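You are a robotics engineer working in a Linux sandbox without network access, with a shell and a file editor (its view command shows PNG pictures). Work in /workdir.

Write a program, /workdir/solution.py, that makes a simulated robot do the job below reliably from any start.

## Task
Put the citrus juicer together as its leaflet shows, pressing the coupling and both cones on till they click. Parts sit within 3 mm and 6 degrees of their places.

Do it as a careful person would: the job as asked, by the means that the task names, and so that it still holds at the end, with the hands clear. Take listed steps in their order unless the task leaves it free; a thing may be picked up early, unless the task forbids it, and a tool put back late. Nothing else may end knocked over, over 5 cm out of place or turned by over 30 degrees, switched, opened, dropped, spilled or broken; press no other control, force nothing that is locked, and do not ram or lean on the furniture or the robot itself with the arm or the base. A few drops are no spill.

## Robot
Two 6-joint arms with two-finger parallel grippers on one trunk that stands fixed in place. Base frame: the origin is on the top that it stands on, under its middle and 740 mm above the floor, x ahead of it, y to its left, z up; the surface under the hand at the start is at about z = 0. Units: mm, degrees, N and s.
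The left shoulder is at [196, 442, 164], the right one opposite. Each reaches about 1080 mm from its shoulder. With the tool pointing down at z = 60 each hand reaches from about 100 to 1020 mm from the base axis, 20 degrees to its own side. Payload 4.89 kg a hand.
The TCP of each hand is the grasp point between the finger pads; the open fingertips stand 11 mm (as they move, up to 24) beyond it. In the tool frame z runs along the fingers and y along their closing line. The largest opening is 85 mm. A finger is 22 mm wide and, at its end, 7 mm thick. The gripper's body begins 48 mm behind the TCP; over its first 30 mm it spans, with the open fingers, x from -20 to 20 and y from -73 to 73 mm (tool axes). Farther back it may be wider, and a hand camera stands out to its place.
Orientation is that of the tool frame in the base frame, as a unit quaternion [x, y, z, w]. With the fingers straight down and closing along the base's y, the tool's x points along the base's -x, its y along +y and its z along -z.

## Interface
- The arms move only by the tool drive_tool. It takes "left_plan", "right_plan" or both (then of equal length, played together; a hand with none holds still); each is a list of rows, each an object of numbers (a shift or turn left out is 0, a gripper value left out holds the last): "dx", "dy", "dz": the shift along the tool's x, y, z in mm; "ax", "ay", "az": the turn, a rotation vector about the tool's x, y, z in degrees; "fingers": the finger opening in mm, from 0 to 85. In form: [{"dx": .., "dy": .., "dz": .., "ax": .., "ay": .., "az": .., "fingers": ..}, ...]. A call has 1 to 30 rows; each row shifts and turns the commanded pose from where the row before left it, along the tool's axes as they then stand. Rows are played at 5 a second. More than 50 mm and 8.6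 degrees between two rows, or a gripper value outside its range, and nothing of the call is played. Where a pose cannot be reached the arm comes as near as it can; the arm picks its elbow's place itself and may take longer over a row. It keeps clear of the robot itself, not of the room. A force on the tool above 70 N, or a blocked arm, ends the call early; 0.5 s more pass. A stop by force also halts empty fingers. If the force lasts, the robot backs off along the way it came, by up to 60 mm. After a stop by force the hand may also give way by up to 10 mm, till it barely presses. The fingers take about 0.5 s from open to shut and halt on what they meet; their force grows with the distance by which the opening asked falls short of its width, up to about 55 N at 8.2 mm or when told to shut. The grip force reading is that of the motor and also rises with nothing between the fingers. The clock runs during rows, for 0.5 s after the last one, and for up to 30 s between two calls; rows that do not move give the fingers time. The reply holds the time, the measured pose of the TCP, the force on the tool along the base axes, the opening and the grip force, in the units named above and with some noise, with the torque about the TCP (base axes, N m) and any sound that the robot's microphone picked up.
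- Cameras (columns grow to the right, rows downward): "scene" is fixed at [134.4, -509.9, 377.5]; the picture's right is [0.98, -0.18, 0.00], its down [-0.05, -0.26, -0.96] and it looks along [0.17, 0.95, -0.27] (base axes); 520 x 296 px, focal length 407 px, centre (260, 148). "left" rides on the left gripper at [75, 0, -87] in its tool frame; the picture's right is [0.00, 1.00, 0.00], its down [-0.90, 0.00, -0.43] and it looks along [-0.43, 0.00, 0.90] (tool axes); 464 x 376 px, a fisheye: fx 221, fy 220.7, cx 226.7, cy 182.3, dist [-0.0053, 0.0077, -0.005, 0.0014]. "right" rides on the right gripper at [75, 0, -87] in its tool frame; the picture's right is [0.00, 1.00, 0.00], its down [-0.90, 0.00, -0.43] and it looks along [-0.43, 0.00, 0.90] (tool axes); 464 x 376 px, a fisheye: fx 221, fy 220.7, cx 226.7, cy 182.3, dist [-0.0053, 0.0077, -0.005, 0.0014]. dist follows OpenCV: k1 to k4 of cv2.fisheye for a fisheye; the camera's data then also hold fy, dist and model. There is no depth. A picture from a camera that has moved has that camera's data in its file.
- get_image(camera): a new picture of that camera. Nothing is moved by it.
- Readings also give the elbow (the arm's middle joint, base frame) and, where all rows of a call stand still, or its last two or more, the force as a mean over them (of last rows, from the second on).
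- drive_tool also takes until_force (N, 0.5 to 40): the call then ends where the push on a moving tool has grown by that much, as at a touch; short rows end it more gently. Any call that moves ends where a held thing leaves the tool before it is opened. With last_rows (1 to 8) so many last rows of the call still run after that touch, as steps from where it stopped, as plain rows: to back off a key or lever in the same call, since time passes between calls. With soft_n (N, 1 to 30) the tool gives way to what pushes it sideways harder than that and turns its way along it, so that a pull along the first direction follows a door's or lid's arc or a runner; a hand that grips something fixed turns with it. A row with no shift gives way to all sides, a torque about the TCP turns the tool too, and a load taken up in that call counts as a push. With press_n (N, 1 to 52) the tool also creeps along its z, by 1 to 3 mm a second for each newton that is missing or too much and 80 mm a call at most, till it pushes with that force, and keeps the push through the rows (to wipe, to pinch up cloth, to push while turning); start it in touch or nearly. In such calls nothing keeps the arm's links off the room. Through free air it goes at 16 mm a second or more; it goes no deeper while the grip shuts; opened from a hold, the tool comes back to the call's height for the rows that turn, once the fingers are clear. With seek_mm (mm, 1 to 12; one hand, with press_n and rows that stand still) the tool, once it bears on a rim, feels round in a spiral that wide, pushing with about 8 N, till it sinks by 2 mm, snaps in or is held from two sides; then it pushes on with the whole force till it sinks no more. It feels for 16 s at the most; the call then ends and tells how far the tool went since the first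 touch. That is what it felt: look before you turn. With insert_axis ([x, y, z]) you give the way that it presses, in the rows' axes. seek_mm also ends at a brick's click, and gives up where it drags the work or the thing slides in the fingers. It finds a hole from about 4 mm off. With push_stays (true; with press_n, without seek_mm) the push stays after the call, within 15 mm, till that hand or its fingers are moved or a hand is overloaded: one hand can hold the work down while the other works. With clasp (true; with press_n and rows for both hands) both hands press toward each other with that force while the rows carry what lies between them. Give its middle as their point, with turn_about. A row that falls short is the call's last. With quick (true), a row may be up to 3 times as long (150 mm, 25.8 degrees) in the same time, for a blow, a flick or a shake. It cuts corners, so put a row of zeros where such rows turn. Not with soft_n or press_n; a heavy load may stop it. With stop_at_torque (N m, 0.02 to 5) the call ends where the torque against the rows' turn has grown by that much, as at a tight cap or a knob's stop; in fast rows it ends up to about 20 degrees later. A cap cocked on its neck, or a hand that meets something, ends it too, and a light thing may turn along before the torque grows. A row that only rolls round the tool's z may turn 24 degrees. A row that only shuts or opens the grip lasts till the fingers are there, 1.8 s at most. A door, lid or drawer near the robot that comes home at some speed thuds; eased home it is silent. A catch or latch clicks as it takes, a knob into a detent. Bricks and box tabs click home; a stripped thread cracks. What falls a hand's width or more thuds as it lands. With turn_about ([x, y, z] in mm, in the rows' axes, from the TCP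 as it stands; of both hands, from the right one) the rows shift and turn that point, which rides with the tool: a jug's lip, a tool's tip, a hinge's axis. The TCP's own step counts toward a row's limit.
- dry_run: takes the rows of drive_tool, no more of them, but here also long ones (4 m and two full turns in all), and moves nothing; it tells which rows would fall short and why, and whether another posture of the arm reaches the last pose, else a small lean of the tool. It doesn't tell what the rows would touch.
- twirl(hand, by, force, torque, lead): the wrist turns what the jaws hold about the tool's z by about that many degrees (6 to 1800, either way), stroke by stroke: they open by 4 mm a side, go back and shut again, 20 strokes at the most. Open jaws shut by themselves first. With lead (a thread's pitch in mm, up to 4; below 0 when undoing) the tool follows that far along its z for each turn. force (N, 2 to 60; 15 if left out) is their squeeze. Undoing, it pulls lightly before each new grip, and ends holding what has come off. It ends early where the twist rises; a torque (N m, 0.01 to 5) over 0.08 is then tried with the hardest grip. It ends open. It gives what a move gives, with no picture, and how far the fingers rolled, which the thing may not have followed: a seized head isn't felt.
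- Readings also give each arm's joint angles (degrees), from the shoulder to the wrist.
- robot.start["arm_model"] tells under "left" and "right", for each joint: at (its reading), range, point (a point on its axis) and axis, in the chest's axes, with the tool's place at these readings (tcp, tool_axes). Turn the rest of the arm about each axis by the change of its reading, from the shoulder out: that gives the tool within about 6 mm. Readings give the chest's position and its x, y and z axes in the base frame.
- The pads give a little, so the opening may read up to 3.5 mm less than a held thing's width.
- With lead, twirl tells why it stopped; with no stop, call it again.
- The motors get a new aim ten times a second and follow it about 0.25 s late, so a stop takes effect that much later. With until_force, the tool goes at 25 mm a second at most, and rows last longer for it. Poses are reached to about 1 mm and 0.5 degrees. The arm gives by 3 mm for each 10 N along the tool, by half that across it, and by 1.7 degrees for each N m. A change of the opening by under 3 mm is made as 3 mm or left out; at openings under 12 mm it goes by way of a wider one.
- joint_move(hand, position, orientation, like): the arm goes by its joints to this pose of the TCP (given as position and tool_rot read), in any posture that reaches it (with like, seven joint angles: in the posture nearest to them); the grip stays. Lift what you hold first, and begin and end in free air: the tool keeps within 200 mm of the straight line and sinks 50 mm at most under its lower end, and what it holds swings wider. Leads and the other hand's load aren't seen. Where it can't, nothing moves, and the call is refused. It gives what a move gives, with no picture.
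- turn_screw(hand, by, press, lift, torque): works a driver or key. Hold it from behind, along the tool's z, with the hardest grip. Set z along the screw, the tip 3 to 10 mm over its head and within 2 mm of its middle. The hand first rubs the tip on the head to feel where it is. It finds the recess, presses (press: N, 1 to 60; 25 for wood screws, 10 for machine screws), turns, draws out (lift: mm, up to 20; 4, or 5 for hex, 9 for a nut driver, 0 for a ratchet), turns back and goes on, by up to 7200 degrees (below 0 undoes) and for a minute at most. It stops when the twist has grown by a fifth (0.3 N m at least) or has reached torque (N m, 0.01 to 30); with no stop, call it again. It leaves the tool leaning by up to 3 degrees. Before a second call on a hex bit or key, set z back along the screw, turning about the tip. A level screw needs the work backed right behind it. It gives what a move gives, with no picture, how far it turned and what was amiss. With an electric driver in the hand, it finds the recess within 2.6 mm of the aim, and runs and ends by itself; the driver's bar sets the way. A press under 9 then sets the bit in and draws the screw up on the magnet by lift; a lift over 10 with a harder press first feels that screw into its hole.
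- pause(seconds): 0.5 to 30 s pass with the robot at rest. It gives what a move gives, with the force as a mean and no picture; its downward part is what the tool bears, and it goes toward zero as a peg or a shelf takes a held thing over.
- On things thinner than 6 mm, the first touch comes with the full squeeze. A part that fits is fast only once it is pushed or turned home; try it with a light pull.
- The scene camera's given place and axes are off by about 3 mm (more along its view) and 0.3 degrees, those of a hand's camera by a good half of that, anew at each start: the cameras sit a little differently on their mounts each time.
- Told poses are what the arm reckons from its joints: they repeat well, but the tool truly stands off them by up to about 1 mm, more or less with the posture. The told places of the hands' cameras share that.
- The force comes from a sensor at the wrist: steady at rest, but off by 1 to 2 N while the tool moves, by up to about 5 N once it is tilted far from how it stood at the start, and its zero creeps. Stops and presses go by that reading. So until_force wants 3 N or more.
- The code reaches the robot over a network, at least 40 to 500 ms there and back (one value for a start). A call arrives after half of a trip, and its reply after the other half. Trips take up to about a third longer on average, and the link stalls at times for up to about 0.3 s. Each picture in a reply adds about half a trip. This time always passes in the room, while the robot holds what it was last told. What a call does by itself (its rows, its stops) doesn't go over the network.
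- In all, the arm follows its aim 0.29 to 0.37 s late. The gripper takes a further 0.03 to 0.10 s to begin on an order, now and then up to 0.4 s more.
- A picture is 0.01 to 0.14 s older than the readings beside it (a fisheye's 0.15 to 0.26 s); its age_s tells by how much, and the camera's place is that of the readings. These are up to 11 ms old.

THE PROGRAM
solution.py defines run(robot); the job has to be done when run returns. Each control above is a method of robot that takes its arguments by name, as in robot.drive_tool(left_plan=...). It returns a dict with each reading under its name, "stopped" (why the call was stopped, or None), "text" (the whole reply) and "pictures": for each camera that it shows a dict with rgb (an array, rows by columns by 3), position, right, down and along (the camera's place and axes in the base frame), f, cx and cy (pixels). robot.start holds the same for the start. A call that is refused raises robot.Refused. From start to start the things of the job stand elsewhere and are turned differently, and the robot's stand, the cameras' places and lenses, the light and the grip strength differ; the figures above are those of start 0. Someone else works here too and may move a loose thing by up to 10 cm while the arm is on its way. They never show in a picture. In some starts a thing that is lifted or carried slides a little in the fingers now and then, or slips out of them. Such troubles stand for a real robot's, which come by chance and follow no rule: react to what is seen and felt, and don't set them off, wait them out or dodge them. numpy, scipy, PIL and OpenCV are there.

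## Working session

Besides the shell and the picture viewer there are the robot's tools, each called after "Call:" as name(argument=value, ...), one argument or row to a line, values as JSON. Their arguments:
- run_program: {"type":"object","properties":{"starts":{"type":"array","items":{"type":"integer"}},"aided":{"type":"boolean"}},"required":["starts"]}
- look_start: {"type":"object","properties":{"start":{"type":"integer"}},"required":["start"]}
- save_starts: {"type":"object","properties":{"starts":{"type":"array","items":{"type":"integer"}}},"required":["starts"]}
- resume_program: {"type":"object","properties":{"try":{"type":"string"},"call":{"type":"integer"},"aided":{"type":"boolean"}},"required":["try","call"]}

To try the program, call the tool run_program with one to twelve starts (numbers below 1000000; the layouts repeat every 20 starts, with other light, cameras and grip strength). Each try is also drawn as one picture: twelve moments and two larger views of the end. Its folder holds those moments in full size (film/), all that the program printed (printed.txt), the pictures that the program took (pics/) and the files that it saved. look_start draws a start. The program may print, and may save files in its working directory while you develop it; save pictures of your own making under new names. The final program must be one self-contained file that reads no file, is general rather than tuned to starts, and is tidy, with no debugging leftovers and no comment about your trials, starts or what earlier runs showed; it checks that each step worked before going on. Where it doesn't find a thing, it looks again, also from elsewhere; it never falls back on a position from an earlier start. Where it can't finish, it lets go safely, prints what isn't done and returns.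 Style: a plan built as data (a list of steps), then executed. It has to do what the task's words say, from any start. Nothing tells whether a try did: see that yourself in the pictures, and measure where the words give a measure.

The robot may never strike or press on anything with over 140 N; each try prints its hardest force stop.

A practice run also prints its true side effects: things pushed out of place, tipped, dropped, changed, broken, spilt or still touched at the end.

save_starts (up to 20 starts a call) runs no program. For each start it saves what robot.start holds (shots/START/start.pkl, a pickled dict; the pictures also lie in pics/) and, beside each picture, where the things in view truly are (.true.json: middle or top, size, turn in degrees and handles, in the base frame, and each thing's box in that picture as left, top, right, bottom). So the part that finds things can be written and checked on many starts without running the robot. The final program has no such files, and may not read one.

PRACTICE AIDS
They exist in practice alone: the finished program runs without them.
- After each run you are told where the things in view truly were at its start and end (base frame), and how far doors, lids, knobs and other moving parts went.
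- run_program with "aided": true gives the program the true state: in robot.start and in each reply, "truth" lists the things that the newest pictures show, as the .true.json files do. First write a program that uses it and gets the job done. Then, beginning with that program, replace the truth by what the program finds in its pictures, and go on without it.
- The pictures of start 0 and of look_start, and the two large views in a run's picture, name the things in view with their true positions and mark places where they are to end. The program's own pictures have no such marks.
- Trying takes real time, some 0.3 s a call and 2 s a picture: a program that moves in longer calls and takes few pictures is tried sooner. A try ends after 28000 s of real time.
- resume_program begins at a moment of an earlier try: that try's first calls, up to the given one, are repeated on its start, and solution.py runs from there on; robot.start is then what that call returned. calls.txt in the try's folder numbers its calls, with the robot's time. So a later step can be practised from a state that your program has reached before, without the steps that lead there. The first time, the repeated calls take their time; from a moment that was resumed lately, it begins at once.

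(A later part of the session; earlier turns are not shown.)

```bash
cd /workdir && sed -n 1,520p dev/job.py
```

```text
# ---- The job ---------------------------------------------------------------------------------------------------------


class Held(NamedTuple):
    hand: str
    part: Part
    grasp: Grasps


class Job(Eyes):
    """The steps of the plan, and the handling that they are made of."""

    def __init__(self, robot):
        super().__init__(robot)
        self.lost, self.corrections, self.askew = set(), [], set()
        self.clicks_before = 0

    def nudge(self, part):
        """Pushes a part that no grasp reaches along the bench, and finds it again."""
        hand, start, end = self.best_nudge(part)
        way = end[0] - start[0]
        self.spread(hand, 0)
        self.reach(hand, raised(start, 60), [start, end])
        if not self.feel(hand, start, 4):
            self.advance(hand, end, 5, until_force=6)
            self.line(hand, shifted(self.aims[hand], -10 * unit(way)))
        self.shift(hand, 70, 20)
        self.note(part, shifted(self.where[part], way - 20 * unit(way)))
        self.retrieve(part)

    def approach(self, part):
        """Brings a hand over the part until the plan and what the camera sees there agree."""
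        for _ in range(6):
            if part in KEYS:
                self.orient(KEYS[part][0])
            self.orient(part)
            if self.stand_in(part) is part and middle_of(part, self.where[part])[2] < 40 and not self.picks(part):
                self.nudge(part)
                continue
            carry, planned = self.choose(part), self.where[part]
            tool = compose(planned, carry.grasp.tools)
            self.spread(carry.hand, carry.grasp.opening)
            self.reach(carry.hand, raised(tool, 45, 45), [tool])
            self.locate(carry.hand, part)
            still_fits = self.worth(carry.hand, part, self.where[part], carry.grasp.only(None))[0] > -np.inf
            if still_fits and part in self.oriented and max(apart(planned, self.where[part])) < 10:
                return carry
        raise Trouble(f"the {part.name} keeps moving")

    def pick(self, part):
        """Grips and lifts the part; returns where it is to go, and whether that is its seat."""
        hand, grasp, goal, to_seat = self.approach(part)
        way = way_in(part, self.where[part])
        self.line(hand, shifted(compose(self.where[part], grasp.tools), 45 * way))
        if not self.track(part, self.look(hand)):
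            raise Trouble(f"the {part.name} has moved")
        pose = self.where[part]
        tool = compose(pose, grasp.tools)
        self.line(hand, shifted(tool, 36 * way))
        self.feel(hand, tool, 4)
        miss = (self.pose(hand)[0] - tool[0]) @ tool[1]
        if np.linalg.norm(miss) < 3:
            self.grip(hand, 0)
        if abs(self.gap(hand) - grasp.width) > 3.5:
            self.shift(hand, 2.5)
            self.grip(hand, grasp.opening)
            self.line(hand, shifted(tool, 45 * way), 20)
            self.shift(hand, 35)
            self.forget_turn(part)
            if is_perched(part, pose):
                self.lost.add(part)
                self.give_up(hand, tool)
            self.locate(hand, part)
            if part is SPINDLE and apart(pose, self.where[part])[0] < 3:
                self.search(part, pose[0])
            elif apart(pose, self.where[part])[0] < 3:
                self.give_up(hand, tool)
            raise Trouble(f"the fingers didn't get hold of the {part.name}")
        grasp = grasp._replace(tools=compose(grasp.tools, (miss * [1, 0, 1], np.eye(3))))
        balls = balls_of(part)
        self.loads[hand] = np.column_stack([(balls[:, :3] - grasp.tools[0]) @ grasp.tools[1], balls[:, 3]])
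        self.held = Held(hand, part, grasp)
        del self.room.posts[part]
        if part.click_at and is_seated(part, pose):
            self.unjam(to_seat)
        self.shift(hand, 32, 8)
        self.shift(hand, 78, 26)
        self.check_hold()
        return goal, to_seat

    def unjam(self, right_way_up):
        """Tries a part that sits without a click and that the new grip has set straight: a push, then a light pull."""
        hand, part, _ = self.held
        tool = self.aims[hand]
        if right_way_up:
            self.push(hand, part.bears, self.force(hand), 6)
        if self.clicks == self.clicks_before:
            if not self.advance(hand, raised(tool, 8), 1, until_force=5):
                return
            self.follow(hand, straight(self.aims[hand], tool, 2))
            self.dead_ends[hand].append(self.joints(hand))
        self.let_go(self.where[part])
        raise Trouble(f"the {part.name} was jammed")

    def holds(self):
        return self.gap(self.held.hand) > self.held.grasp.width - 4

    def check_hold(self):
        if not self.holds():
            raise Trouble(f"the {self.held.part.name} slipped out of the fingers")

    def let_go(self, pose):
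        hand, part, grasp = self.held
        toppled, aim = is_toppled(part, self.where[part]), self.aims[hand]
        self.loads[hand], self.held = (), None
        self.note(part, pose)
        self.clues.pop(part, None)
        if toppled:
            self.lost.add(part)
        if toppled and part in (RING, BASKET):
            # From its edge a disc falls toward the hand, which has to be gone before the disc starts to roll.
            self.follow(hand, [aim, aim, *straight(aim, raised(aim, 0, 88), 45)], grasp.width + 8)
        else:
            self.grip(hand, grasp.width + 8)
        if toppled and part in (LIME, LEMON):
            self.line(hand, raised(aim, 0, 55), 6)
        self.shift(hand, 45, 12)

    def set_down(self, rest):
        hand, _, grasp = self.held
        tool = compose(rest, grasp.tools)
        self.reach(hand, raised(tool, 110), [tool])
        self.line(hand, raised(tool, 25), 25)
        self.feel(hand, raised(tool, -4), 2)
        self.check_hold()
        self.let_go(rest)

    def put_back(self):
        """Empties the hand: sets its part down on a free place or else on what is below it, or notes where it fell."""
        hand, part, grasp = self.held
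        self.grip(hand, 0)
        pose = compose(self.pose(hand), inverse(grasp.tools))
        if not self.holds():
            self.loads[hand], self.held = (), None
            self.where[part] = pose
            self.lost.add(part)
            self.grip(hand, grasp.width + 8)
            return self.shift(hand, 50, 12)
        if self.room.from_things(pose[0][None, None], 0)[0] < 0:
            self.shift(hand, 90, 10)
        rests = [rest for spot in self.spots(part, self.where[part][0])[:60] for rest in self.resting_poses(part, spot)]
        if part is COUPLING:
            rests += [standing(*middle_of(part, rest)[:2], yaw_of(rest)) for rest in rests]
        if part is SPINDLE:
            holder = self.where[HOLDER]
            rests = [standing(*holder[0][:2], yaw_of(holder) + yaw, HOLDER_FLOOR) for yaw in range(0, 360, 60)] + rests
        for rest in rests:
            if self.worth(hand, part, rest, grasp.only(None))[0] > -np.inf:
                return self.set_down(rest)
        self.feel(hand, raised(self.pose(hand), -self.pose(hand)[0][2]), 4)
        self.let_go(compose(self.pose(hand), inverse(grasp.tools)))
        self.lost.add(part)

    def retrieve(self, part):
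        """Finds a part that has fallen: in the seat or the holder under it, or else on the bench."""
        fell = self.where[part][0]
        self.forget_turn(part)
        if part.lies:
            self.may_lie.add(part)
        if part is SPINDLE and math.dist(fell[:2], self.where[HOLDER][0][:2]) < 5:
            self.take_note(HOLDER, self.where[HOLDER])
        elif part is SPINDLE and math.dist(fell[:2], self.where[BASE][0][:2]) < 5:
            self.note(part, standing(*self.where[BASE][0][:2], yaw_of(self.where[part]), part.seat))
        else:
            self.search(part, fell)

    def push(self, hand, limit, zero, depth):
        """Presses down in short steps, giving way to the side, till something clicks or the force is at the limit."""
        clicks, lowest = self.clicks, self.pose(hand)[0][2] - depth
        for _ in range(int(limit / 3 + depth)):
            force = self.force(hand) - zero
            if self.clicks > clicks or force[2] > limit or self.pose(hand)[0][2] < lowest:
                break
            position, axes = self.aims[hand]
            if self.follow(hand, [(position + np.append(0.1 * force[:2], -min(limit / 4, 1.5)), axes)]):
                break
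        self.follow(hand, straight(self.aims[hand], raised(self.pose(hand), 0.2), 5))

    def sink(self, tool, zero):
        """Lowers the held part until it bears on something; returns how far it is short of its seat."""
        hand, part, _ = self.held
        for may_wiggle in (part is SPINDLE, False):
            if (short := self.lower(tool)) > 1.5:
                self.push(hand, min(part.bears, 10), zero, short + 1)
            short = self.pose(hand)[0][2] - tool[0][2]
            if not may_wiggle or short < part.entered:
                return short
            self.wiggle()

    def lower(self, tool):
        hand, part, _ = self.held
        position, axes = self.aims[hand]
        self.feel(hand, (np.append(position[:2], tool[0][2] - 4), axes), min(part.bears / 4, 2.5))
        self.check_hold()
        return self.pose(hand)[0][2] - tool[0][2]

    def wiggle(self):
        """Turns the spindle to and fro under a light push until its hexagon drops in."""
        hand, _, grasp = self.held
        start = self.pose(hand)
        spindle = compose(raised(start, -2), inverse(grasp.tools))
        for angle in (5, 10, 0, -5, -10, -16, -22, -28, -34, -20, -6, 8, 16, 22, 28, 34, 17, 0):
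            pose = compose((spindle[0], rz(angle) @ spindle[1]), grasp.tools)
            if self.slack(hand, self.arms[hand].joints(*pose), self.gap(hand), skip=self.fitted)[0] > -3:
                self.line(hand, pose)
            if self.pose(hand)[0][2] < start[0][2] - 1.2:
                break

    def slide(self, tool):
        """How far the held part has slid down in the fingers, felt by touching it down on the rim beside its seat."""
        hand, part, _ = self.held
        depth = part.entry - part.seat
        self.shift(hand, depth + 2, 5)
        self.line(hand, (self.aims[hand][0] + 4 * unit(tool[1][:, 1]), tool[1]))
        return max(self.lower(tool) - depth, 0)

    def tap_about(self, tool, zero):
        """Taps the held part down at places ever farther from the aim until it goes in."""
        hand, part, _ = self.held
        rim = self.pose(hand)[0][2]
        for count in range(part not in (RING, COVER), 45):
            level = self.pose(hand)[0][2]
            rim = level if level < rim - 12 else max(rim, level)
            above = max(rim, tool[0][2] + part.entry - part.seat) + 2
            spot = tool[0] + 0.5 * math.sqrt(count) * rz(137.5 * count)[:, 0]
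            stops = [(self.aims[hand][0], above)] * 2
            stops += [(spot, height) for height in (above, above, rim + 0.5, rim - 1.3, rim - 1.3)]
            self.follow(hand, [(np.append(place[:2], height), tool[1]) for place, height in stops])
            self.check_hold()
            if self.pose(hand)[0][2] < rim - 0.7 and self.sink(tool, zero) < part.entered:
                break
        return self.pose(hand)[0][2] - tool[0][2]

    def insert(self, seat):
        """Puts the held part into its seat."""
        hand, part, grasp = self.held
        host = self.stand_in(BASE)
        if not self.sight(host, [hand], seat[1] @ grasp.tools[1]):
            self.search(host, self.where[host][0])
        if np.linalg.norm((self.where[host][0] - seat[0])[:2]) > 10:
            raise Trouble("the juicer has moved")
        middle = self.where[host][0][:2]
        seat = np.append(middle + np.clip((self.where[BASE][0][:2] - middle) / 2, -0.6, 0.6), part.seat), seat[1]
        tool = compose(seat, grasp.tools)
        clear = max(done.seat + done.height for done in self.fitted) + 14 - part.seat
        self.reach(hand, raised(tool, max(clear, 70)), [tool])
        self.line(hand, raised(tool, clear), 25)
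        self.settle(hand)
        self.check_hold()
        zero = self.force(hand)
        self.line(hand, raised(tool, clear - 2))
        self.feel(hand, raised(tool, part.entry - part.seat + 4), 4)
        short = self.sink(tool, zero)
        if part in (RING, COVER) and short > 3:
            tool = raised(tool, self.slide(tool))
            short = self.pose(hand)[0][2] - tool[0][2]
        if short > part.entered:
            short = self.tap_about(tool, zero)
        if part.click_at and self.clicks == self.clicks_before and short < part.entered:
            self.push(hand, part.bears, zero, short + 6)
        allowed = part.entered if part.click_at else min(part.entered, 7.5 if part in (SPINDLE, PITCHER) else 4)
        if not -3.5 < short < allowed:
            self.line(hand, raised(self.pose(hand), clear + 20 - short), 10)
            self.forget_turn(part)
            raise Trouble(f"the {part.name} didn't go in")
        if part in (BASKET, RING):
            # Lower down, the opening fingers would catch on the basket's floor or ledge.
            self.shift(hand, 2.5 - min(short, 0))
        self.let_go((seat[0], compose(self.pose(hand), inverse(grasp.tools))[1] if part is SPINDLE else seat[1]))

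    def press_home(self, part):
        """Presses on the part's top with the fingertips until it clicks."""
        gap, height = part.click_at
        hand, tool = self.best_tool(part, upright_grasps((0, 0, height), range(0, 360, 15), part.leans, gap, False))
        tool = compose(self.where[part], tool)
        self.spread(hand, gap)
        self.reach(hand, raised(tool, 45), [tool])
        self.settle(hand)
        zero, clicks = self.force(hand), self.clicks
        self.line(hand, raised(tool, 18))
        self.feel(hand, raised(tool, -4), 2.5)
        self.push(hand, 55, zero, 12)
        self.grip(hand, gap + 10)
        self.shift(hand, 45)
        if self.clicks == clicks:
            self.forget_turn(part)
            raise Trouble(f"the {part.name} didn't click")

    def twist(self, part):
        """By how much a seated part has to be turned to agree best with the parts that set its turn."""
        yaws = np.array([yaw_of(self.where[key]) for key in (BASE, PITCHER) if key is not part])
        return wrap(yaws - yaw_of(self.where[part])).mean()

    def straighten(self, part, play):
        """Turns a seated part toward its place, with its handle or tab between the open fingers."""
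        def turns():
            angle = np.clip(self.twist(part), -25, 25)
            return [*np.linspace(0, angle + math.copysign(math.degrees(play / radius), angle), 12), angle]

        radius, height, width = LEVERS[part]
        forks = upright_grasps((radius, 0, height), (0, 180), (0, 10, 20, 30, 40), width + 9, False)
        hand, fork = self.best_tool(part, forks, turns()[::11])
        self.spread(hand, forks.width)
        self.reach(hand, raised(compose(self.where[part], fork), 60), [compose(self.where[part], fork)])
        self.track(part, self.look(hand))
        position, axes = self.where[part]
        arc = [compose((position, axes @ rz(angle)), fork) for angle in turns()]
        self.line(hand, raised(arc[0], 30))
        if not self.feel(hand, arc[0], 4) and not self.follow(hand, arc[1:], until_force=8):
            self.note(part, (position, axes @ rz(turns()[-1])))
        self.shift(hand, 60, 15)

    def check_seat(self, part):
        """Looks whether the part sits in the juicer; one that is a little off is set anew."""
        seat = self.where[part]
        view = self.sight(part)
        if view is None:
            self.lost.add(part)
        if view is None or not is_seated(part, self.where[part]):
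            raise Trouble(f"the {part.name} isn't in its seat")
        distance, angle = apart(seat, self.where[part])
        if not part.click_at and max(distance - 3.5, angle - 5) > 1.5 * self.corrections.count(part):
            self.corrections.append(part)
            raise Trouble(f"the {part.name} sits askew")

    def persist(self, attempt, part=None):
        """Repeats an attempt till it reports success; after a mishap the hand is emptied and the part found again."""
        for _ in range(16):
            try:
                if self.held:
                    self.put_back()
                if part in self.lost:
                    self.retrieve(part)
                    self.lost.remove(part)
                if attempt(part):
                    self.dead_ends, self.room.berth = {hand: [] for hand in HANDS}, BERTH
                    return
            except Trouble as trouble:
                print(f"Trying again: {trouble}.")
        raise Trouble("all tries have failed")

    def try_to_move(self, part):
        self.set_down(self.pick(part)[0])
        return True

    def make_way(self, part):
        """Moves loose parts away from one that they hem in; failing that, the hand may pass closer by things."""
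        self.keep_free = [self.where[part][0]]
        while not self.picks(part) and (other := self.neighbour(part)):
            self.persist(self.try_to_move, other)
        self.keep_free = []
        if not self.picks(part):
            self.room.berth = 0.0

    def try_to_bring(self, part):
        if self.ahead(part).picks(part):
            return True
        self.make_way(part)
        if not self.picks(part):
            return True
        self.try_to_move(part)
        return False

    def try_to_fit(self, part):
        def clicked():
            return part.click_at and self.clicks > self.clicks_before and is_seated(part, self.where[part])

        if not clicked():
            self.make_way(part)
            goal, to_seat = self.pick(part)
            if not to_seat:
                self.set_down(goal)
                return False
            self.clicks_before = self.clicks
            self.insert(goal)
        if part.click_at and not clicked():
            self.press_home(part)
        self.check_seat(part)
        return True

    def try_to_take_off(self, part):
        if not is_seated(part, self.where[part]):
            return True
        self.pick(part)
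        self.put_back()
        return False

    def try_to_rise(self, _):
        for hand in HANDS:
            if self.pose(hand)[0][2] < 260:
                self.travel(hand, raised(self.pose(hand), 260 - self.pose(hand)[0][2]))
        return True

    def gather(self):
        """Moves the parts that the growing juicer would cut off from the arms."""
        self.orient_anew(BASE)
        for part in BULKY:
            self.persist(self.try_to_bring, part)

    def fit(self, part):
        self.clicks_before = self.clicks
        self.persist(self.try_to_fit, part)
        self.fitted.append(part)
        if part is COUPLING:
            self.forget_turn(part)

    def align(self, part):
        """Measures how a seated part is turned and corrects it; a turn that remains is noted for the report."""
        self.askew.add(part)
        for attempt in range(10):
            try:
                self.orient_anew(part)
                self.orient(BASE)
                self.orient(PITCHER)
                if abs(self.twist(part)) < 2.6 + 0.25 * attempt:
                    return self.askew.remove(part)
                self.straighten(part, 4.5 + min(0.7 * attempt, 2))
            except Trouble as trouble:
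                print(f"Trying again: {trouble}.")
                if part is self.fitted[-1] and attempt in (1, 5):
                    self.fit(self.fitted.pop())

    def review(self, part):
        """Looks through the cover at how a part is turned; to correct it, the cover comes off once more."""
        for _ in range(2):
            self.orient_anew(part)
            if part in self.askew or abs(self.twist(part)) < 4.5:
                return
            self.persist(self.try_to_take_off, self.fitted.pop())
            self.align(part)
            self.fit(COVER)

    def stand_clear(self):
        self.persist(self.try_to_rise)


PLAN = [
    ("find the parts", Job.survey),
    ("bring the parts within reach", Job.gather),
    ("press the drive coupling onto the motor base", Job.fit, COUPLING),
    ("put the drive spindle into the coupling", Job.fit, SPINDLE),
    ("set the juice pitcher on the base", Job.fit, PITCHER),
    ("turn the pitcher's handle to its side of the base", Job.align, PITCHER),
    ("hang the pulp basket into the pitcher", Job.fit, BASKET),
    ("see that the handle has stayed there", Job.align, PITCHER),
    ("lay the pulp control ring into the basket", Job.fit, RING),
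    ("turn the ring's tab toward the handle", Job.align, RING),
    ("press the lime cone onto the spindle", Job.fit, LIME),
    ("press the lemon cone onto the lime cone", Job.fit, LEMON),
    ("check the handle once more", Job.align, PITCHER),
    ("check the tab once more", Job.align, RING),
    ("put the dust cover on", Job.fit, COVER),
    ("see that the tab has stayed under the cover", Job.review, RING),
]


def run(robot):
    job = Job(robot)
    left = list(PLAN)
    try:
        while left:
            _, step, *arguments = left[0]
            step(job, *arguments)
            left.pop(0)
    except (Trouble, robot.Refused) as trouble:
        print(f"Stopped: {trouble}.")
    try:
        job.stand_clear()
    except (Trouble, robot.Refused) as trouble:
        print(f"The hands aren't clear: {trouble}.")
    for part in job.askew:
        print(f"Not done: the {part.name} is still turned by {abs(job.twist(part)):.0f} degrees.")
    for words, *_ in left:
        print(f"Not done: {words}.")
    if not left and not job.askew:
        print("The juicer is put together.")
```

```bash
cd /workdir && cat dev/eyes.py
```

```text
# ---- Finding the parts -----------------------------------------------------------------------------------------------

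STATIONS = (("right", -280), ("right", -100), *(("left", y) for y in (80, 250, 420, 590, 760, 880)))


def body_of(part, pose):
    return placed(pose, np.vstack([body for body, _ in LOOKS[part].outlines]))


def refine(part, views, pose, shift, swing):
    """The part's pose on its level that fits the views best, and its match."""
    spans = np.column_stack([shift * pose[1][:2], np.zeros((2, 3))])
    if part is HOLDER or is_lying(pose):
        spans = np.vstack([spans, [0, 0, 0, *(swing * pose[1][2])]])
    outlines = UNDERSIDE if part is BASKET and is_toppled(part, pose) else LOOKS[part].outlines
    return fit(views, outlines, pose, spans, part.height / 2 * UP)


def refine_freely(part, views, pose, random):
    """The same at any height and slant, found in ever smaller random steps and at first on blurred views."""
    swing = 57 / part.size
    for size in np.geomspace(10, 0.4, 14):
        steps = random.normal(0, size, (500, 6)) * [1, 1, 1, swing, swing, 0]
        steps[0] = 0
        shown = [view.blurred if size > 2.5 else view for view in views]
        pose, score = best_step(shown, LOOKS[part].outlines, pose, steps, LOOKS[part].spot[2] * UP)
    return untwisted(pose), score


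def basket_poses(states):
    """Poses from rows of numbers: x and y of the basket's middle, its gap to the bench, and its tilt about x and y."""
    axes = turn(np.column_stack([states[:, 3:], np.zeros(len(states))]))
    slant = np.hypot(axes[:, 0, 2], axes[:, 1, 2])
    lowest = np.min([(height - 13) * axes[:, 2, 2] - radius * slant for radius, height, *_ in BASKET_EDGES], axis=0)
    return np.column_stack([states[:, :2], np.abs(states[:, 2]) - lowest]) - 13 * axes[..., 2], axes


def guesses(part, x, y, level, may_lie):
    upright = {HOLDER: (0, 60, 120), SPINDLE: ()}.get(part, (0,))
    fallen = range(0, 180 if part is COUPLING else 360, 60) if may_lie and not level else ()
    return [*(standing(x, y, yaw, level) for yaw in upright), *(lying(part, x, y, yaw) for yaw in fallen)]


class Eyes(Planner):
    """Takes the cameras to where they see well, and notes what they show."""

    def __init__(self, robot):
        super().__init__(robot)
        self.held = None
        self.latest, self.mounts = {}, {}
        self.clues, self.ruled_out = {}, {}
        self.oriented = set()
        self.may_lie = {COUPLING, SPINDLE}

    def calibrate(self, hand, picture, tool):
        """Finds where the camera truly sits on the gripper from how the open fingers show in its picture."""
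        told = (picture["position"] - tool[0]) @ tool[1]
        pads, score = fit([View(picture, tool, told)], PADS, tool, np.eye(3, 6) * 7)
        self.mounts[hand] = told - (score > 0.45) * (pads[0] - tool[0]) @ tool[1]

    def viewfinder(self, hand):
        """The hand's latest view, less what its fingers and its load hide."""
        view = View(*self.latest[hand], self.mounts[hand])
        for body in finger_bodies(self.gap(hand)):
            view.hide(placed(view.tool, body))
        if self.held and self.held.hand == hand and self.held.part is not PITCHER:
            pose = compose(view.tool, inverse(self.held.grasp.tools))
            view.hide(1.06 * (body_of(self.held.part, pose) - pose[0]) + pose[0])
        return view

    def look(self, hand):
        self.settle(hand)
        self.latest[hand] = self.listen(self.robot.get_image(camera=hand))["pictures"][hand], self.pose(hand)
        if hand not in self.mounts:
            self.calibrate(hand, *self.latest[hand])
        view = self.viewfinder(hand)
        centres, radii = joined([*self.shape(hand)[:5], *self.shape(self.other(hand)), (MAST[None, :, :3], MAST[:, 3])])
        view.hide_balls(centres[0], radii)
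        return view

    def vantages(self, hand, points, toward, distances, axes, count=3000):
        """Tool poses from which the hand's camera sees the points from about that side, each with a price."""
        middle, ways = points.mean(axis=0), unit(toward + self.random.normal(0, 0.3, (count, 3)))
        distance = self.random.uniform(*distances, count)
        if axes is None:
            spin, lean = self.random.uniform((0, -45), (360, 45), (count, 2)).T
            axes = turn(spin[:, None] * UP) @ turn(lean[:, None] * [0, 1, 0]) @ DOWN
        axes = np.broadcast_to(axes, (count, 3, 3))
        tools = middle + distance[:, None] * ways - axes @ self.mounts[hand], axes
        view = self.viewfinder(hand)
        in_view = placed(view.tool, (points[::len(points) // 24 + 1] - tools[0][:, None]) @ axes)
        aside = np.linalg.norm(view.project(in_view.mean(axis=1)) - view.centre, axis=-1)
        shown = view.sees(in_view).mean(axis=-1)
        joints = self.arms[hand].joints(*tools)
        prices = (30 * (1 - shown) + aside / 60 + distance / 25
                  + np.degrees(np.arccos(np.minimum(ways @ toward, 1))) / 4
                  + np.abs(joints - self.joints(hand)) @ [1, 1, 1, 0.5, 0.5, 0.3] / 50)
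        if self.held and self.held.hand == hand:
            below = placed(tools, self.loads[hand][:, :3]) * [1, 1, 0]
            prices += 5 * (self.room.from_things(below, self.loads[hand][:, 3]) < 0)
        fair = np.flatnonzero((shown > 0.6) & np.isfinite(prices) & self.open_to(hand, joints))
        sightlines = middle + np.linspace(25, 150, 12)[:, None] * ways[fair, None]
        clear, height = self.margins(hand, joints[fair], self.gap(hand), self.loads[hand], partner=False)
        open_view = self.room.from_things(sightlines, 0, self.room.things_at(middle)) > 0
        fair = fair[(clear > 8) & (height > HEADROOM - 20) & open_view]
        return [(prices[i], hand, pick_out(tools, i)) for i in fair]

    def inspect(self, points, toward, distances, hands=HANDS, axes=None):
        """A view of the points from about that side, or None where no hand gets there."""
        options = [option for hand in hands if hand in self.mounts
                   for option in self.vantages(hand, points, unit(toward), distances, axes)]
        for _, hand, tool in sorted(options, key=lambda option: option[0])[:4]:
            if self.travel(hand, tool):
                return self.look(hand)
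        return None

    def survey(self):
        """Looks along the bench for the wall, the leaflet and the parts."""
        for hand in HANDS:
            self.line(hand, (np.maximum(self.pose(hand)[0], [-np.inf, -np.inf, 340]), DOWN), fingers=85)
        self.room.wall = max(self.room.wall, self.pose("left")[0][1] + 130)
        views = []
        for hand, y in STATIONS:
            station = np.array([370.0, y, 330]), ry(12) @ DOWN
            joints = self.arms[hand].joints(*station)
            if self.slack(hand, joints, 85, partner=False)[0] >= 0 and self.travel(hand, station):
                views.append(self.look(hand))
                edge, score = bench_edge(views)
                self.room.wall = edge + 10 if score > 0.3 else max(self.room.wall, y + 330)
        front, middle, score = leaflet_place(views, self.room.wall - 10)
        if score < 0.5:
            raise Trouble("the leaflet isn't to be seen")
        self.room.leaflet, self.room.right_end = (front, middle), self.room.wall - 960
        for part in [part for part in LOOKS if part is not SPINDLE and not self.find(part, views)]:
            self.search(part, np.array([350, middle, 0]))

    def take_note(self, part, pose):
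        """Notes a measured pose; what stands in or on the part goes with it."""
        if part in self.fitted and part in self.where and np.linalg.norm(pose[0] - self.where[part][0]) > 6:
            for other in self.fitted:
                if other is not part:
                    self.note(other, (np.append(pose[0][:2], other.seat), self.where[other][1]))
                self.forget_turn(other)
        self.note(part, pose)
        if part is HOLDER:
            self.note(SPINDLE, raised(pose, HOLDER_FLOOR))

    def forget_turn(self, part):
        self.oriented.discard(part)
        self.clues.pop(part, None)
        self.ruled_out.pop(part, None)

    def track(self, part, view):
        """Measures the part near its noted place; tells whether it is there."""
        shown = self.stand_in(part)
        if shown is BASKET and is_perched(shown, self.where[shown]):
            return True
        pose, score = refine(shown, [view], self.where[shown], 8, 12)
        under_cover = shown is RING and COVER in self.fitted
        if score < LOOKS[shown].enough * (0.6 if under_cover else 1):
            return False
        in_sight = view.sees(body_of(shown, pose)).mean() if shown in self.fitted else 1
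        if in_sight < 0.25:
            pose = self.where[shown]
        if in_sight > 0.5 and unit(view.camera[0] - raised(pose, shown.height)[0])[2] > 0.6:
            self.take_note(shown, pose)
        if shown is not part:
            view.hide(body_of(shown, pose))
        self.weigh(part, [view], np.append(pose[0][:2], self.where[part][0][2]))
        return True

    def witnesses(self, part, place, views):
        """The nearest views that would show the part at the place, if it could be there at all."""
        others = self.fitted if part in self.fitted else (part, SPINDLE)
        margin, steep = (6, 0.7) if part is SPINDLE else (-4, 0)

        def shows(view):
            sightline = np.vstack([place, np.linspace(place + LOOKS[part].spot[2] * UP, view.camera[0], 40)])[None]
            return (view.sees(place[None])[0] and unit(view.camera[0] - place)[2] > steep
                    and min(self.room.from_things(sightline, margin, others),
                            self.room.from_fixtures(sightline, margin)) > 0)

        if any(math.dist(foot[:2], place[:2]) < 110 for foot in (UP, *(arm.root for arm in self.arms.values()))):
            return []
        return sorted(filter(shows, views), key=lambda view: math.dist(view.camera[0], place))[:3]

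    def find(self, part, views):
        """Seeks the part all over the views; tells whether it was found."""
        level = part.seat if part in self.fitted else 0.0
        xs, ys = np.arange(40, 625, CELL), np.arange(self.room.wall - 945, self.room.wall - 20, CELL)
        leads = [(strength, place, near) for strength, place in sightings(views, LOOKS[part].spot, xs, ys, level)
                 if (near := self.witnesses(part, place, views))]
        found = []
        for strength, place, near in leads[:5]:
            fits = [refine(part, near, guess, 8, 35)
                    for guess in guesses(part, *place[:2], level, part in self.may_lie)]
            found += [(score + 0.2 * strength, pose, near) for pose, score in fits if score > LOOKS[part].enough]
        if found:
            _, pose, near = max(found, key=lambda entry: entry[0])
            self.forget_turn(part)
            self.take_note(part, pose)
            self.weigh(part, near, pose[0])
        return bool(found)

    def search(self, part, near):
        """Looks for a part that has gone astray, from near where it was lost outward."""
        places = box((230, 430), np.arange(self.room.wall - 150, self.room.right_end + 50, -170), [0])
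        over_juicer = near[2] > 50 and math.dist(near[:2], self.where[BASE][0][:2]) < 130
        if over_juicer and part not in (*self.fitted, SPINDLE) and self.find_perched(part):
            return
        for place in [near * [1, 1, 0], *sorted(places, key=lambda place: np.linalg.norm(place - near))]:
            if part is BASKET and part in self.may_lie and part not in self.fitted:
                self.room.posts[part] = [(*place[:2], 130, 130)]
                found = self.place_basket(self.look_round(place + circle(100, 40), (240, 320)), place, 150)
            else:
                view = self.inspect(place + circle(80, 0), UP, (250, 340))
                found = view and self.find(part, [view])
            if found and (not self.needs_examining(part) or self.examine(part)):
                return
        raise Trouble(f"the {part.name} isn't to be seen")

    def look_round(self, points, distances, toward=UP):
        views = [self.inspect(points, toward + 0.45 * rz(side)[:, 0], distances) for side in (0, 120, 240)]
        return [view for view in views if view]

    def place_basket(self, views, place, span):
        """Notes the likeliest way for a fallen basket to lie near the place; tells whether any is likely."""
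        def rate(states, edges, blur):
            poses = basket_poses(states)
            middles = placed(poses, 13 * UP[None])
            taken = np.minimum(self.room.from_things(middles, 0, {BASKET}), self.room.from_fixtures(middles, 0)) < -10
            return basket_match(views, poses, edges, blur) - np.abs(states[:, 2]) / 1000 - taken

        if len(views) < 2:
            return False
        count, draw = 1000 * span, self.random.uniform
        tilts = np.degrees(np.arccos(draw(-0.05, 1, count)))
        tilts[:count // 20], tilts[-count // 10:] = 0, 180 - tilts[-count // 10:] / 4
        states = np.column_stack([place[:2] + draw(-span, span, (count, 2)), np.maximum(draw(-40, 25, count), 0),
                                  tilts[:, None] * unit(self.random.normal(size=(count, 2)))])
        scores = np.concatenate([rate(batch, BASKET_EDGES[:2], 4) for batch in np.split(states, span // 5)])
        for size, kept in ((5, 400), (4, 200), (3, 100), (2, 60), (1.5, 40), (1, 20), (0.6, 10)):
            steps = self.random.normal(0, size, (60, kept, 5))
            steps[0] = 0
            tries = states[np.argsort(-scores)[:kept]] + steps
            scores = rate(tries.reshape(-1, 5), BASKET_EDGES, max(0.7 * size, 1)).reshape(60, kept)
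            states, scores = tries[scores.argmax(axis=0), np.arange(kept)], scores.max(axis=0)
        pose = untwisted(pick_out(basket_poses(states), scores.argmax()))
        if not is_perched(BASKET, pose):
            flat = lying(BASKET, *pose[0][:2], 0) if is_toppled(BASKET, pose) else standing(*pose[0][:2])
            pose = refine(BASKET, views, flat, 3, 0)[0]
        self.note(BASKET, pose)
        return scores.max() > 0.12

    def find_perched(self, part):
        """Seeks the part in and on the juicer; tells whether it was found."""
        x, y, _ = self.where[BASE][0]
        seat, span = standing(x, y, 0, part.seat), np.arange(-120, 120, CELL)
        self.room.posts[part] = [(x, y, BASE.radius + part.radius, part.entry + part.height + 25)]
        views = self.look_round(seat[0] + circle(65, 15), (170, 240))
        if len(views) < 2:
            return False
        leads = [lead for rise in (0, 15, 30)
                 for lead in sightings(views, LOOKS[part].spot, x + span, y + span, part.seat + rise)]
        poses = [standing(*place[:2], 0, place[2]) for place in seat[0] + circle(22, 20, 8)]
        for _, place in sorted(leads, key=lambda lead: -lead[0])[:2]:
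            poses += [raised(guess, place[2])
                      for guess in guesses(part, *place[:2], 0, part in (COUPLING, LIME, LEMON))]
        fits = [refine_freely(part, views, pose, self.random) for pose in poses]
        fits = [(pose, score - 0.1) for pose, score in fits if is_perched(part, pose)]
        pose, score = max([refine(part, views, seat, 3, 0), *fits], key=lambda entry: entry[1])
        if score > LOOKS[part].enough:
            self.forget_turn(part)
            self.note(part, pose)
            self.weigh(part, views, pose[0])
        return score > LOOKS[part].enough

    def needs_examining(self, part):
        on_bench = self.where[part][0][2] < (85 if part is BASKET else 50)
        return part in self.may_lie - {COUPLING} and self.stand_in(part) is part and on_bench

    def examine(self, part):
        """Looks at a fallen part from three sides to see how it has come to rest; tells whether it is there."""
        pose = self.where[part]
        if part is BASKET:
            views = self.look_round(placed(pose, circle(55, 13)), (190, 260), unit(way_in(part, pose) + 0.7 * UP))
            found = (self.place_basket(views, middle_of(part, pose), 25)
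                     and any(shows_slots(view, self.where[part]) for view in views))
        else:
            views = self.look_round(middle_of(part, pose) + circle(30, 0), (140, 200))
            found = len(views) > 1 and self.find(part, views)
        if found and (is_lying(self.where[part]) or not LOOKS[part].marks):
            self.oriented.add(part)
        return found

    def stand_in(self, part):
        """What the part is measured by: a standing spindle hardly shows, and the basket hides what is below it."""
        if part is SPINDLE and not is_lying(self.where[part]):
            return HOLDER if self.where[part][0][2] < HOLDER.height else BASE
        return BASKET if part in (BASE, PITCHER) and BASKET in self.fitted else part

    def sight(self, part, hands=HANDS, axes=None):
        """Measures the part from above its noted place; returns the view that showed it."""
        part = self.stand_in(part)
        for _ in range(3):
            view = self.inspect(body_of(part, self.where[part]), UP, (170, 290), hands, axes)
            if view and (self.track(part, view) or self.find(part, [view])):
                return view
        return None

    def locate(self, hand, part):
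        """Measures the part from where the hand stands; where it isn't to be seen, it is sought."""
        part = self.stand_in(part)
        view = self.look(hand)
        if not self.track(part, view) and not self.find(part, [view]):
            self.search(part, self.where[part][0])

    def weigh(self, part, views, position):
        """Adds what the views show of the part's turn to the earlier clues."""
        if not LOOKS[part].marks or is_lying(self.where[part]) or part is BASE and part in self.oriented:
            return
        slant = self.where[part][1] @ rz(-yaw_of(self.where[part]))
        news = sum(lettering(view, position) if part is BASE else bearings(view, LOOKS[part].marks, position, slant)
                   for view in views)
        total, count = self.clues[part] = news + 0.7 * self.clues.get(part, 0)
        score = total / (count + 20) - self.ruled_out.get(part, 0)
        best = score.argmax()
        rivals = score[np.abs(wrap(YAWS - YAWS[best])) > (70 if part is BASE else 14)]
        sure = score[best] - rivals.max(initial=0) > 0.08 and count[best] > 30
        if sure or part not in self.oriented:
            before, at, after = score[[best - 1, best, (best + 1) % len(YAWS)]]
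            yaw = YAWS[best] + (after - before) / (2 * at - before - after + 1e-6)
            self.note(part, (self.where[part][0], slant @ rz(yaw)))
        if sure:
            self.oriented.add(part)

    def orient(self, part):
        """Looks at the part from more sides to see how it is turned."""
        if part not in self.oriented and self.needs_examining(part) and not self.examine(part):
            self.search(part, self.where[part][0])
        doubt = -0.02 * np.cos(np.radians(YAWS - yaw_of(self.where[part])))
        for attempt in range(7):
            if part in self.oriented:
                break
            if part is COUPLING:
                self.read_coupling(attempt)
            elif LOOKS[part].marks:
                total, count = self.clues.get(part, np.zeros((2, len(YAWS))))
                hope = (total - 0.15 * count) / (count + 20) - doubt
                yaw = YAWS[(hope + ndimage.uniform_filter1d(hope, 45, mode="wrap") / 10).argmax()]
                doubt += 0.1 * (np.abs(wrap(YAWS - yaw)) < 30)
                self.read_marks(part, yaw, 0)
        self.oriented.add(part)

    def read_marks(self, part, yaw, aside):
        """Looks at where the part's marks are if it is turned by yaw."""
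        pose = self.where[part][0], rz(yaw)
        view = self.inspect(placed(pose, LOOKS[part].marks[0][0]), rz(yaw + aside) @ LOOKS[part].facing, (170, 280))
        if view and not self.track(part, view) and not self.sight(part):
            self.search(self.stand_in(part), pose[0])

    def orient_anew(self, part):
        """Measures finely how a part is turned, till two views agree; it can't have turned far."""
        self.orient(part)
        known, turns = self.where[part], []
        for aside in LOOKS[part].sides:
            self.forget_turn(part)
            self.ruled_out[part] = np.abs(wrap(YAWS - yaw_of(known))) > 45
            self.read_marks(part, yaw_of(known), aside)
            if part not in self.ruled_out:
                return self.orient(part)
            if part in self.oriented:
                turns.append(wrap(yaw_of(self.where[part]) - yaw_of(known)))
            if np.diff(sorted(turns)).min(initial=360) < 2:
                break
        self.note(part, (self.where[part][0], known[1] @ rz(np.median(turns or 0))))
        self.oriented.add(part)

    def read_coupling(self, attempt):
        """Looks into an end of the coupling to tell the hexagon socket from the round bore."""
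        pose = self.where[COUPLING]
        if pose[1][2, 2] < -0.5 or is_lying(pose) and attempt % 2:
            pose = compose(pose, end_for_end(COUPLING))
        view = self.inspect(placed(pose, circle(12, 30)), pose[1][:, 2] + 0.6 * UP, (135, 210))
        if view is None:
            return
        seen, score = fit([view], LOOKS[COUPLING].outlines, pose, np.eye(2, 6) * 5)
        (socket, wide), (_, narrow) = (fit([view], hole, seen, np.eye(2, 6) * 1.5) for hole in (SOCKET, BORE))
        corners, angle = hexagon(view, socket)
        for_socket = wide - narrow if is_lying(pose) else 2 * corners - 0.2
        if score < 0.4:
            if not self.sight(COUPLING):
                self.search(COUPLING, pose[0])
        elif abs(for_socket) > 0.08 and (for_socket > 0 or COUPLING not in self.fitted):
            pose = pose if is_lying(pose) else (pose[0], pose[1] @ rz(angle))
            self.note(COUPLING, pose if for_socket > 0 else compose(pose, end_for_end(COUPLING)))
            self.oriented.add(COUPLING)
```

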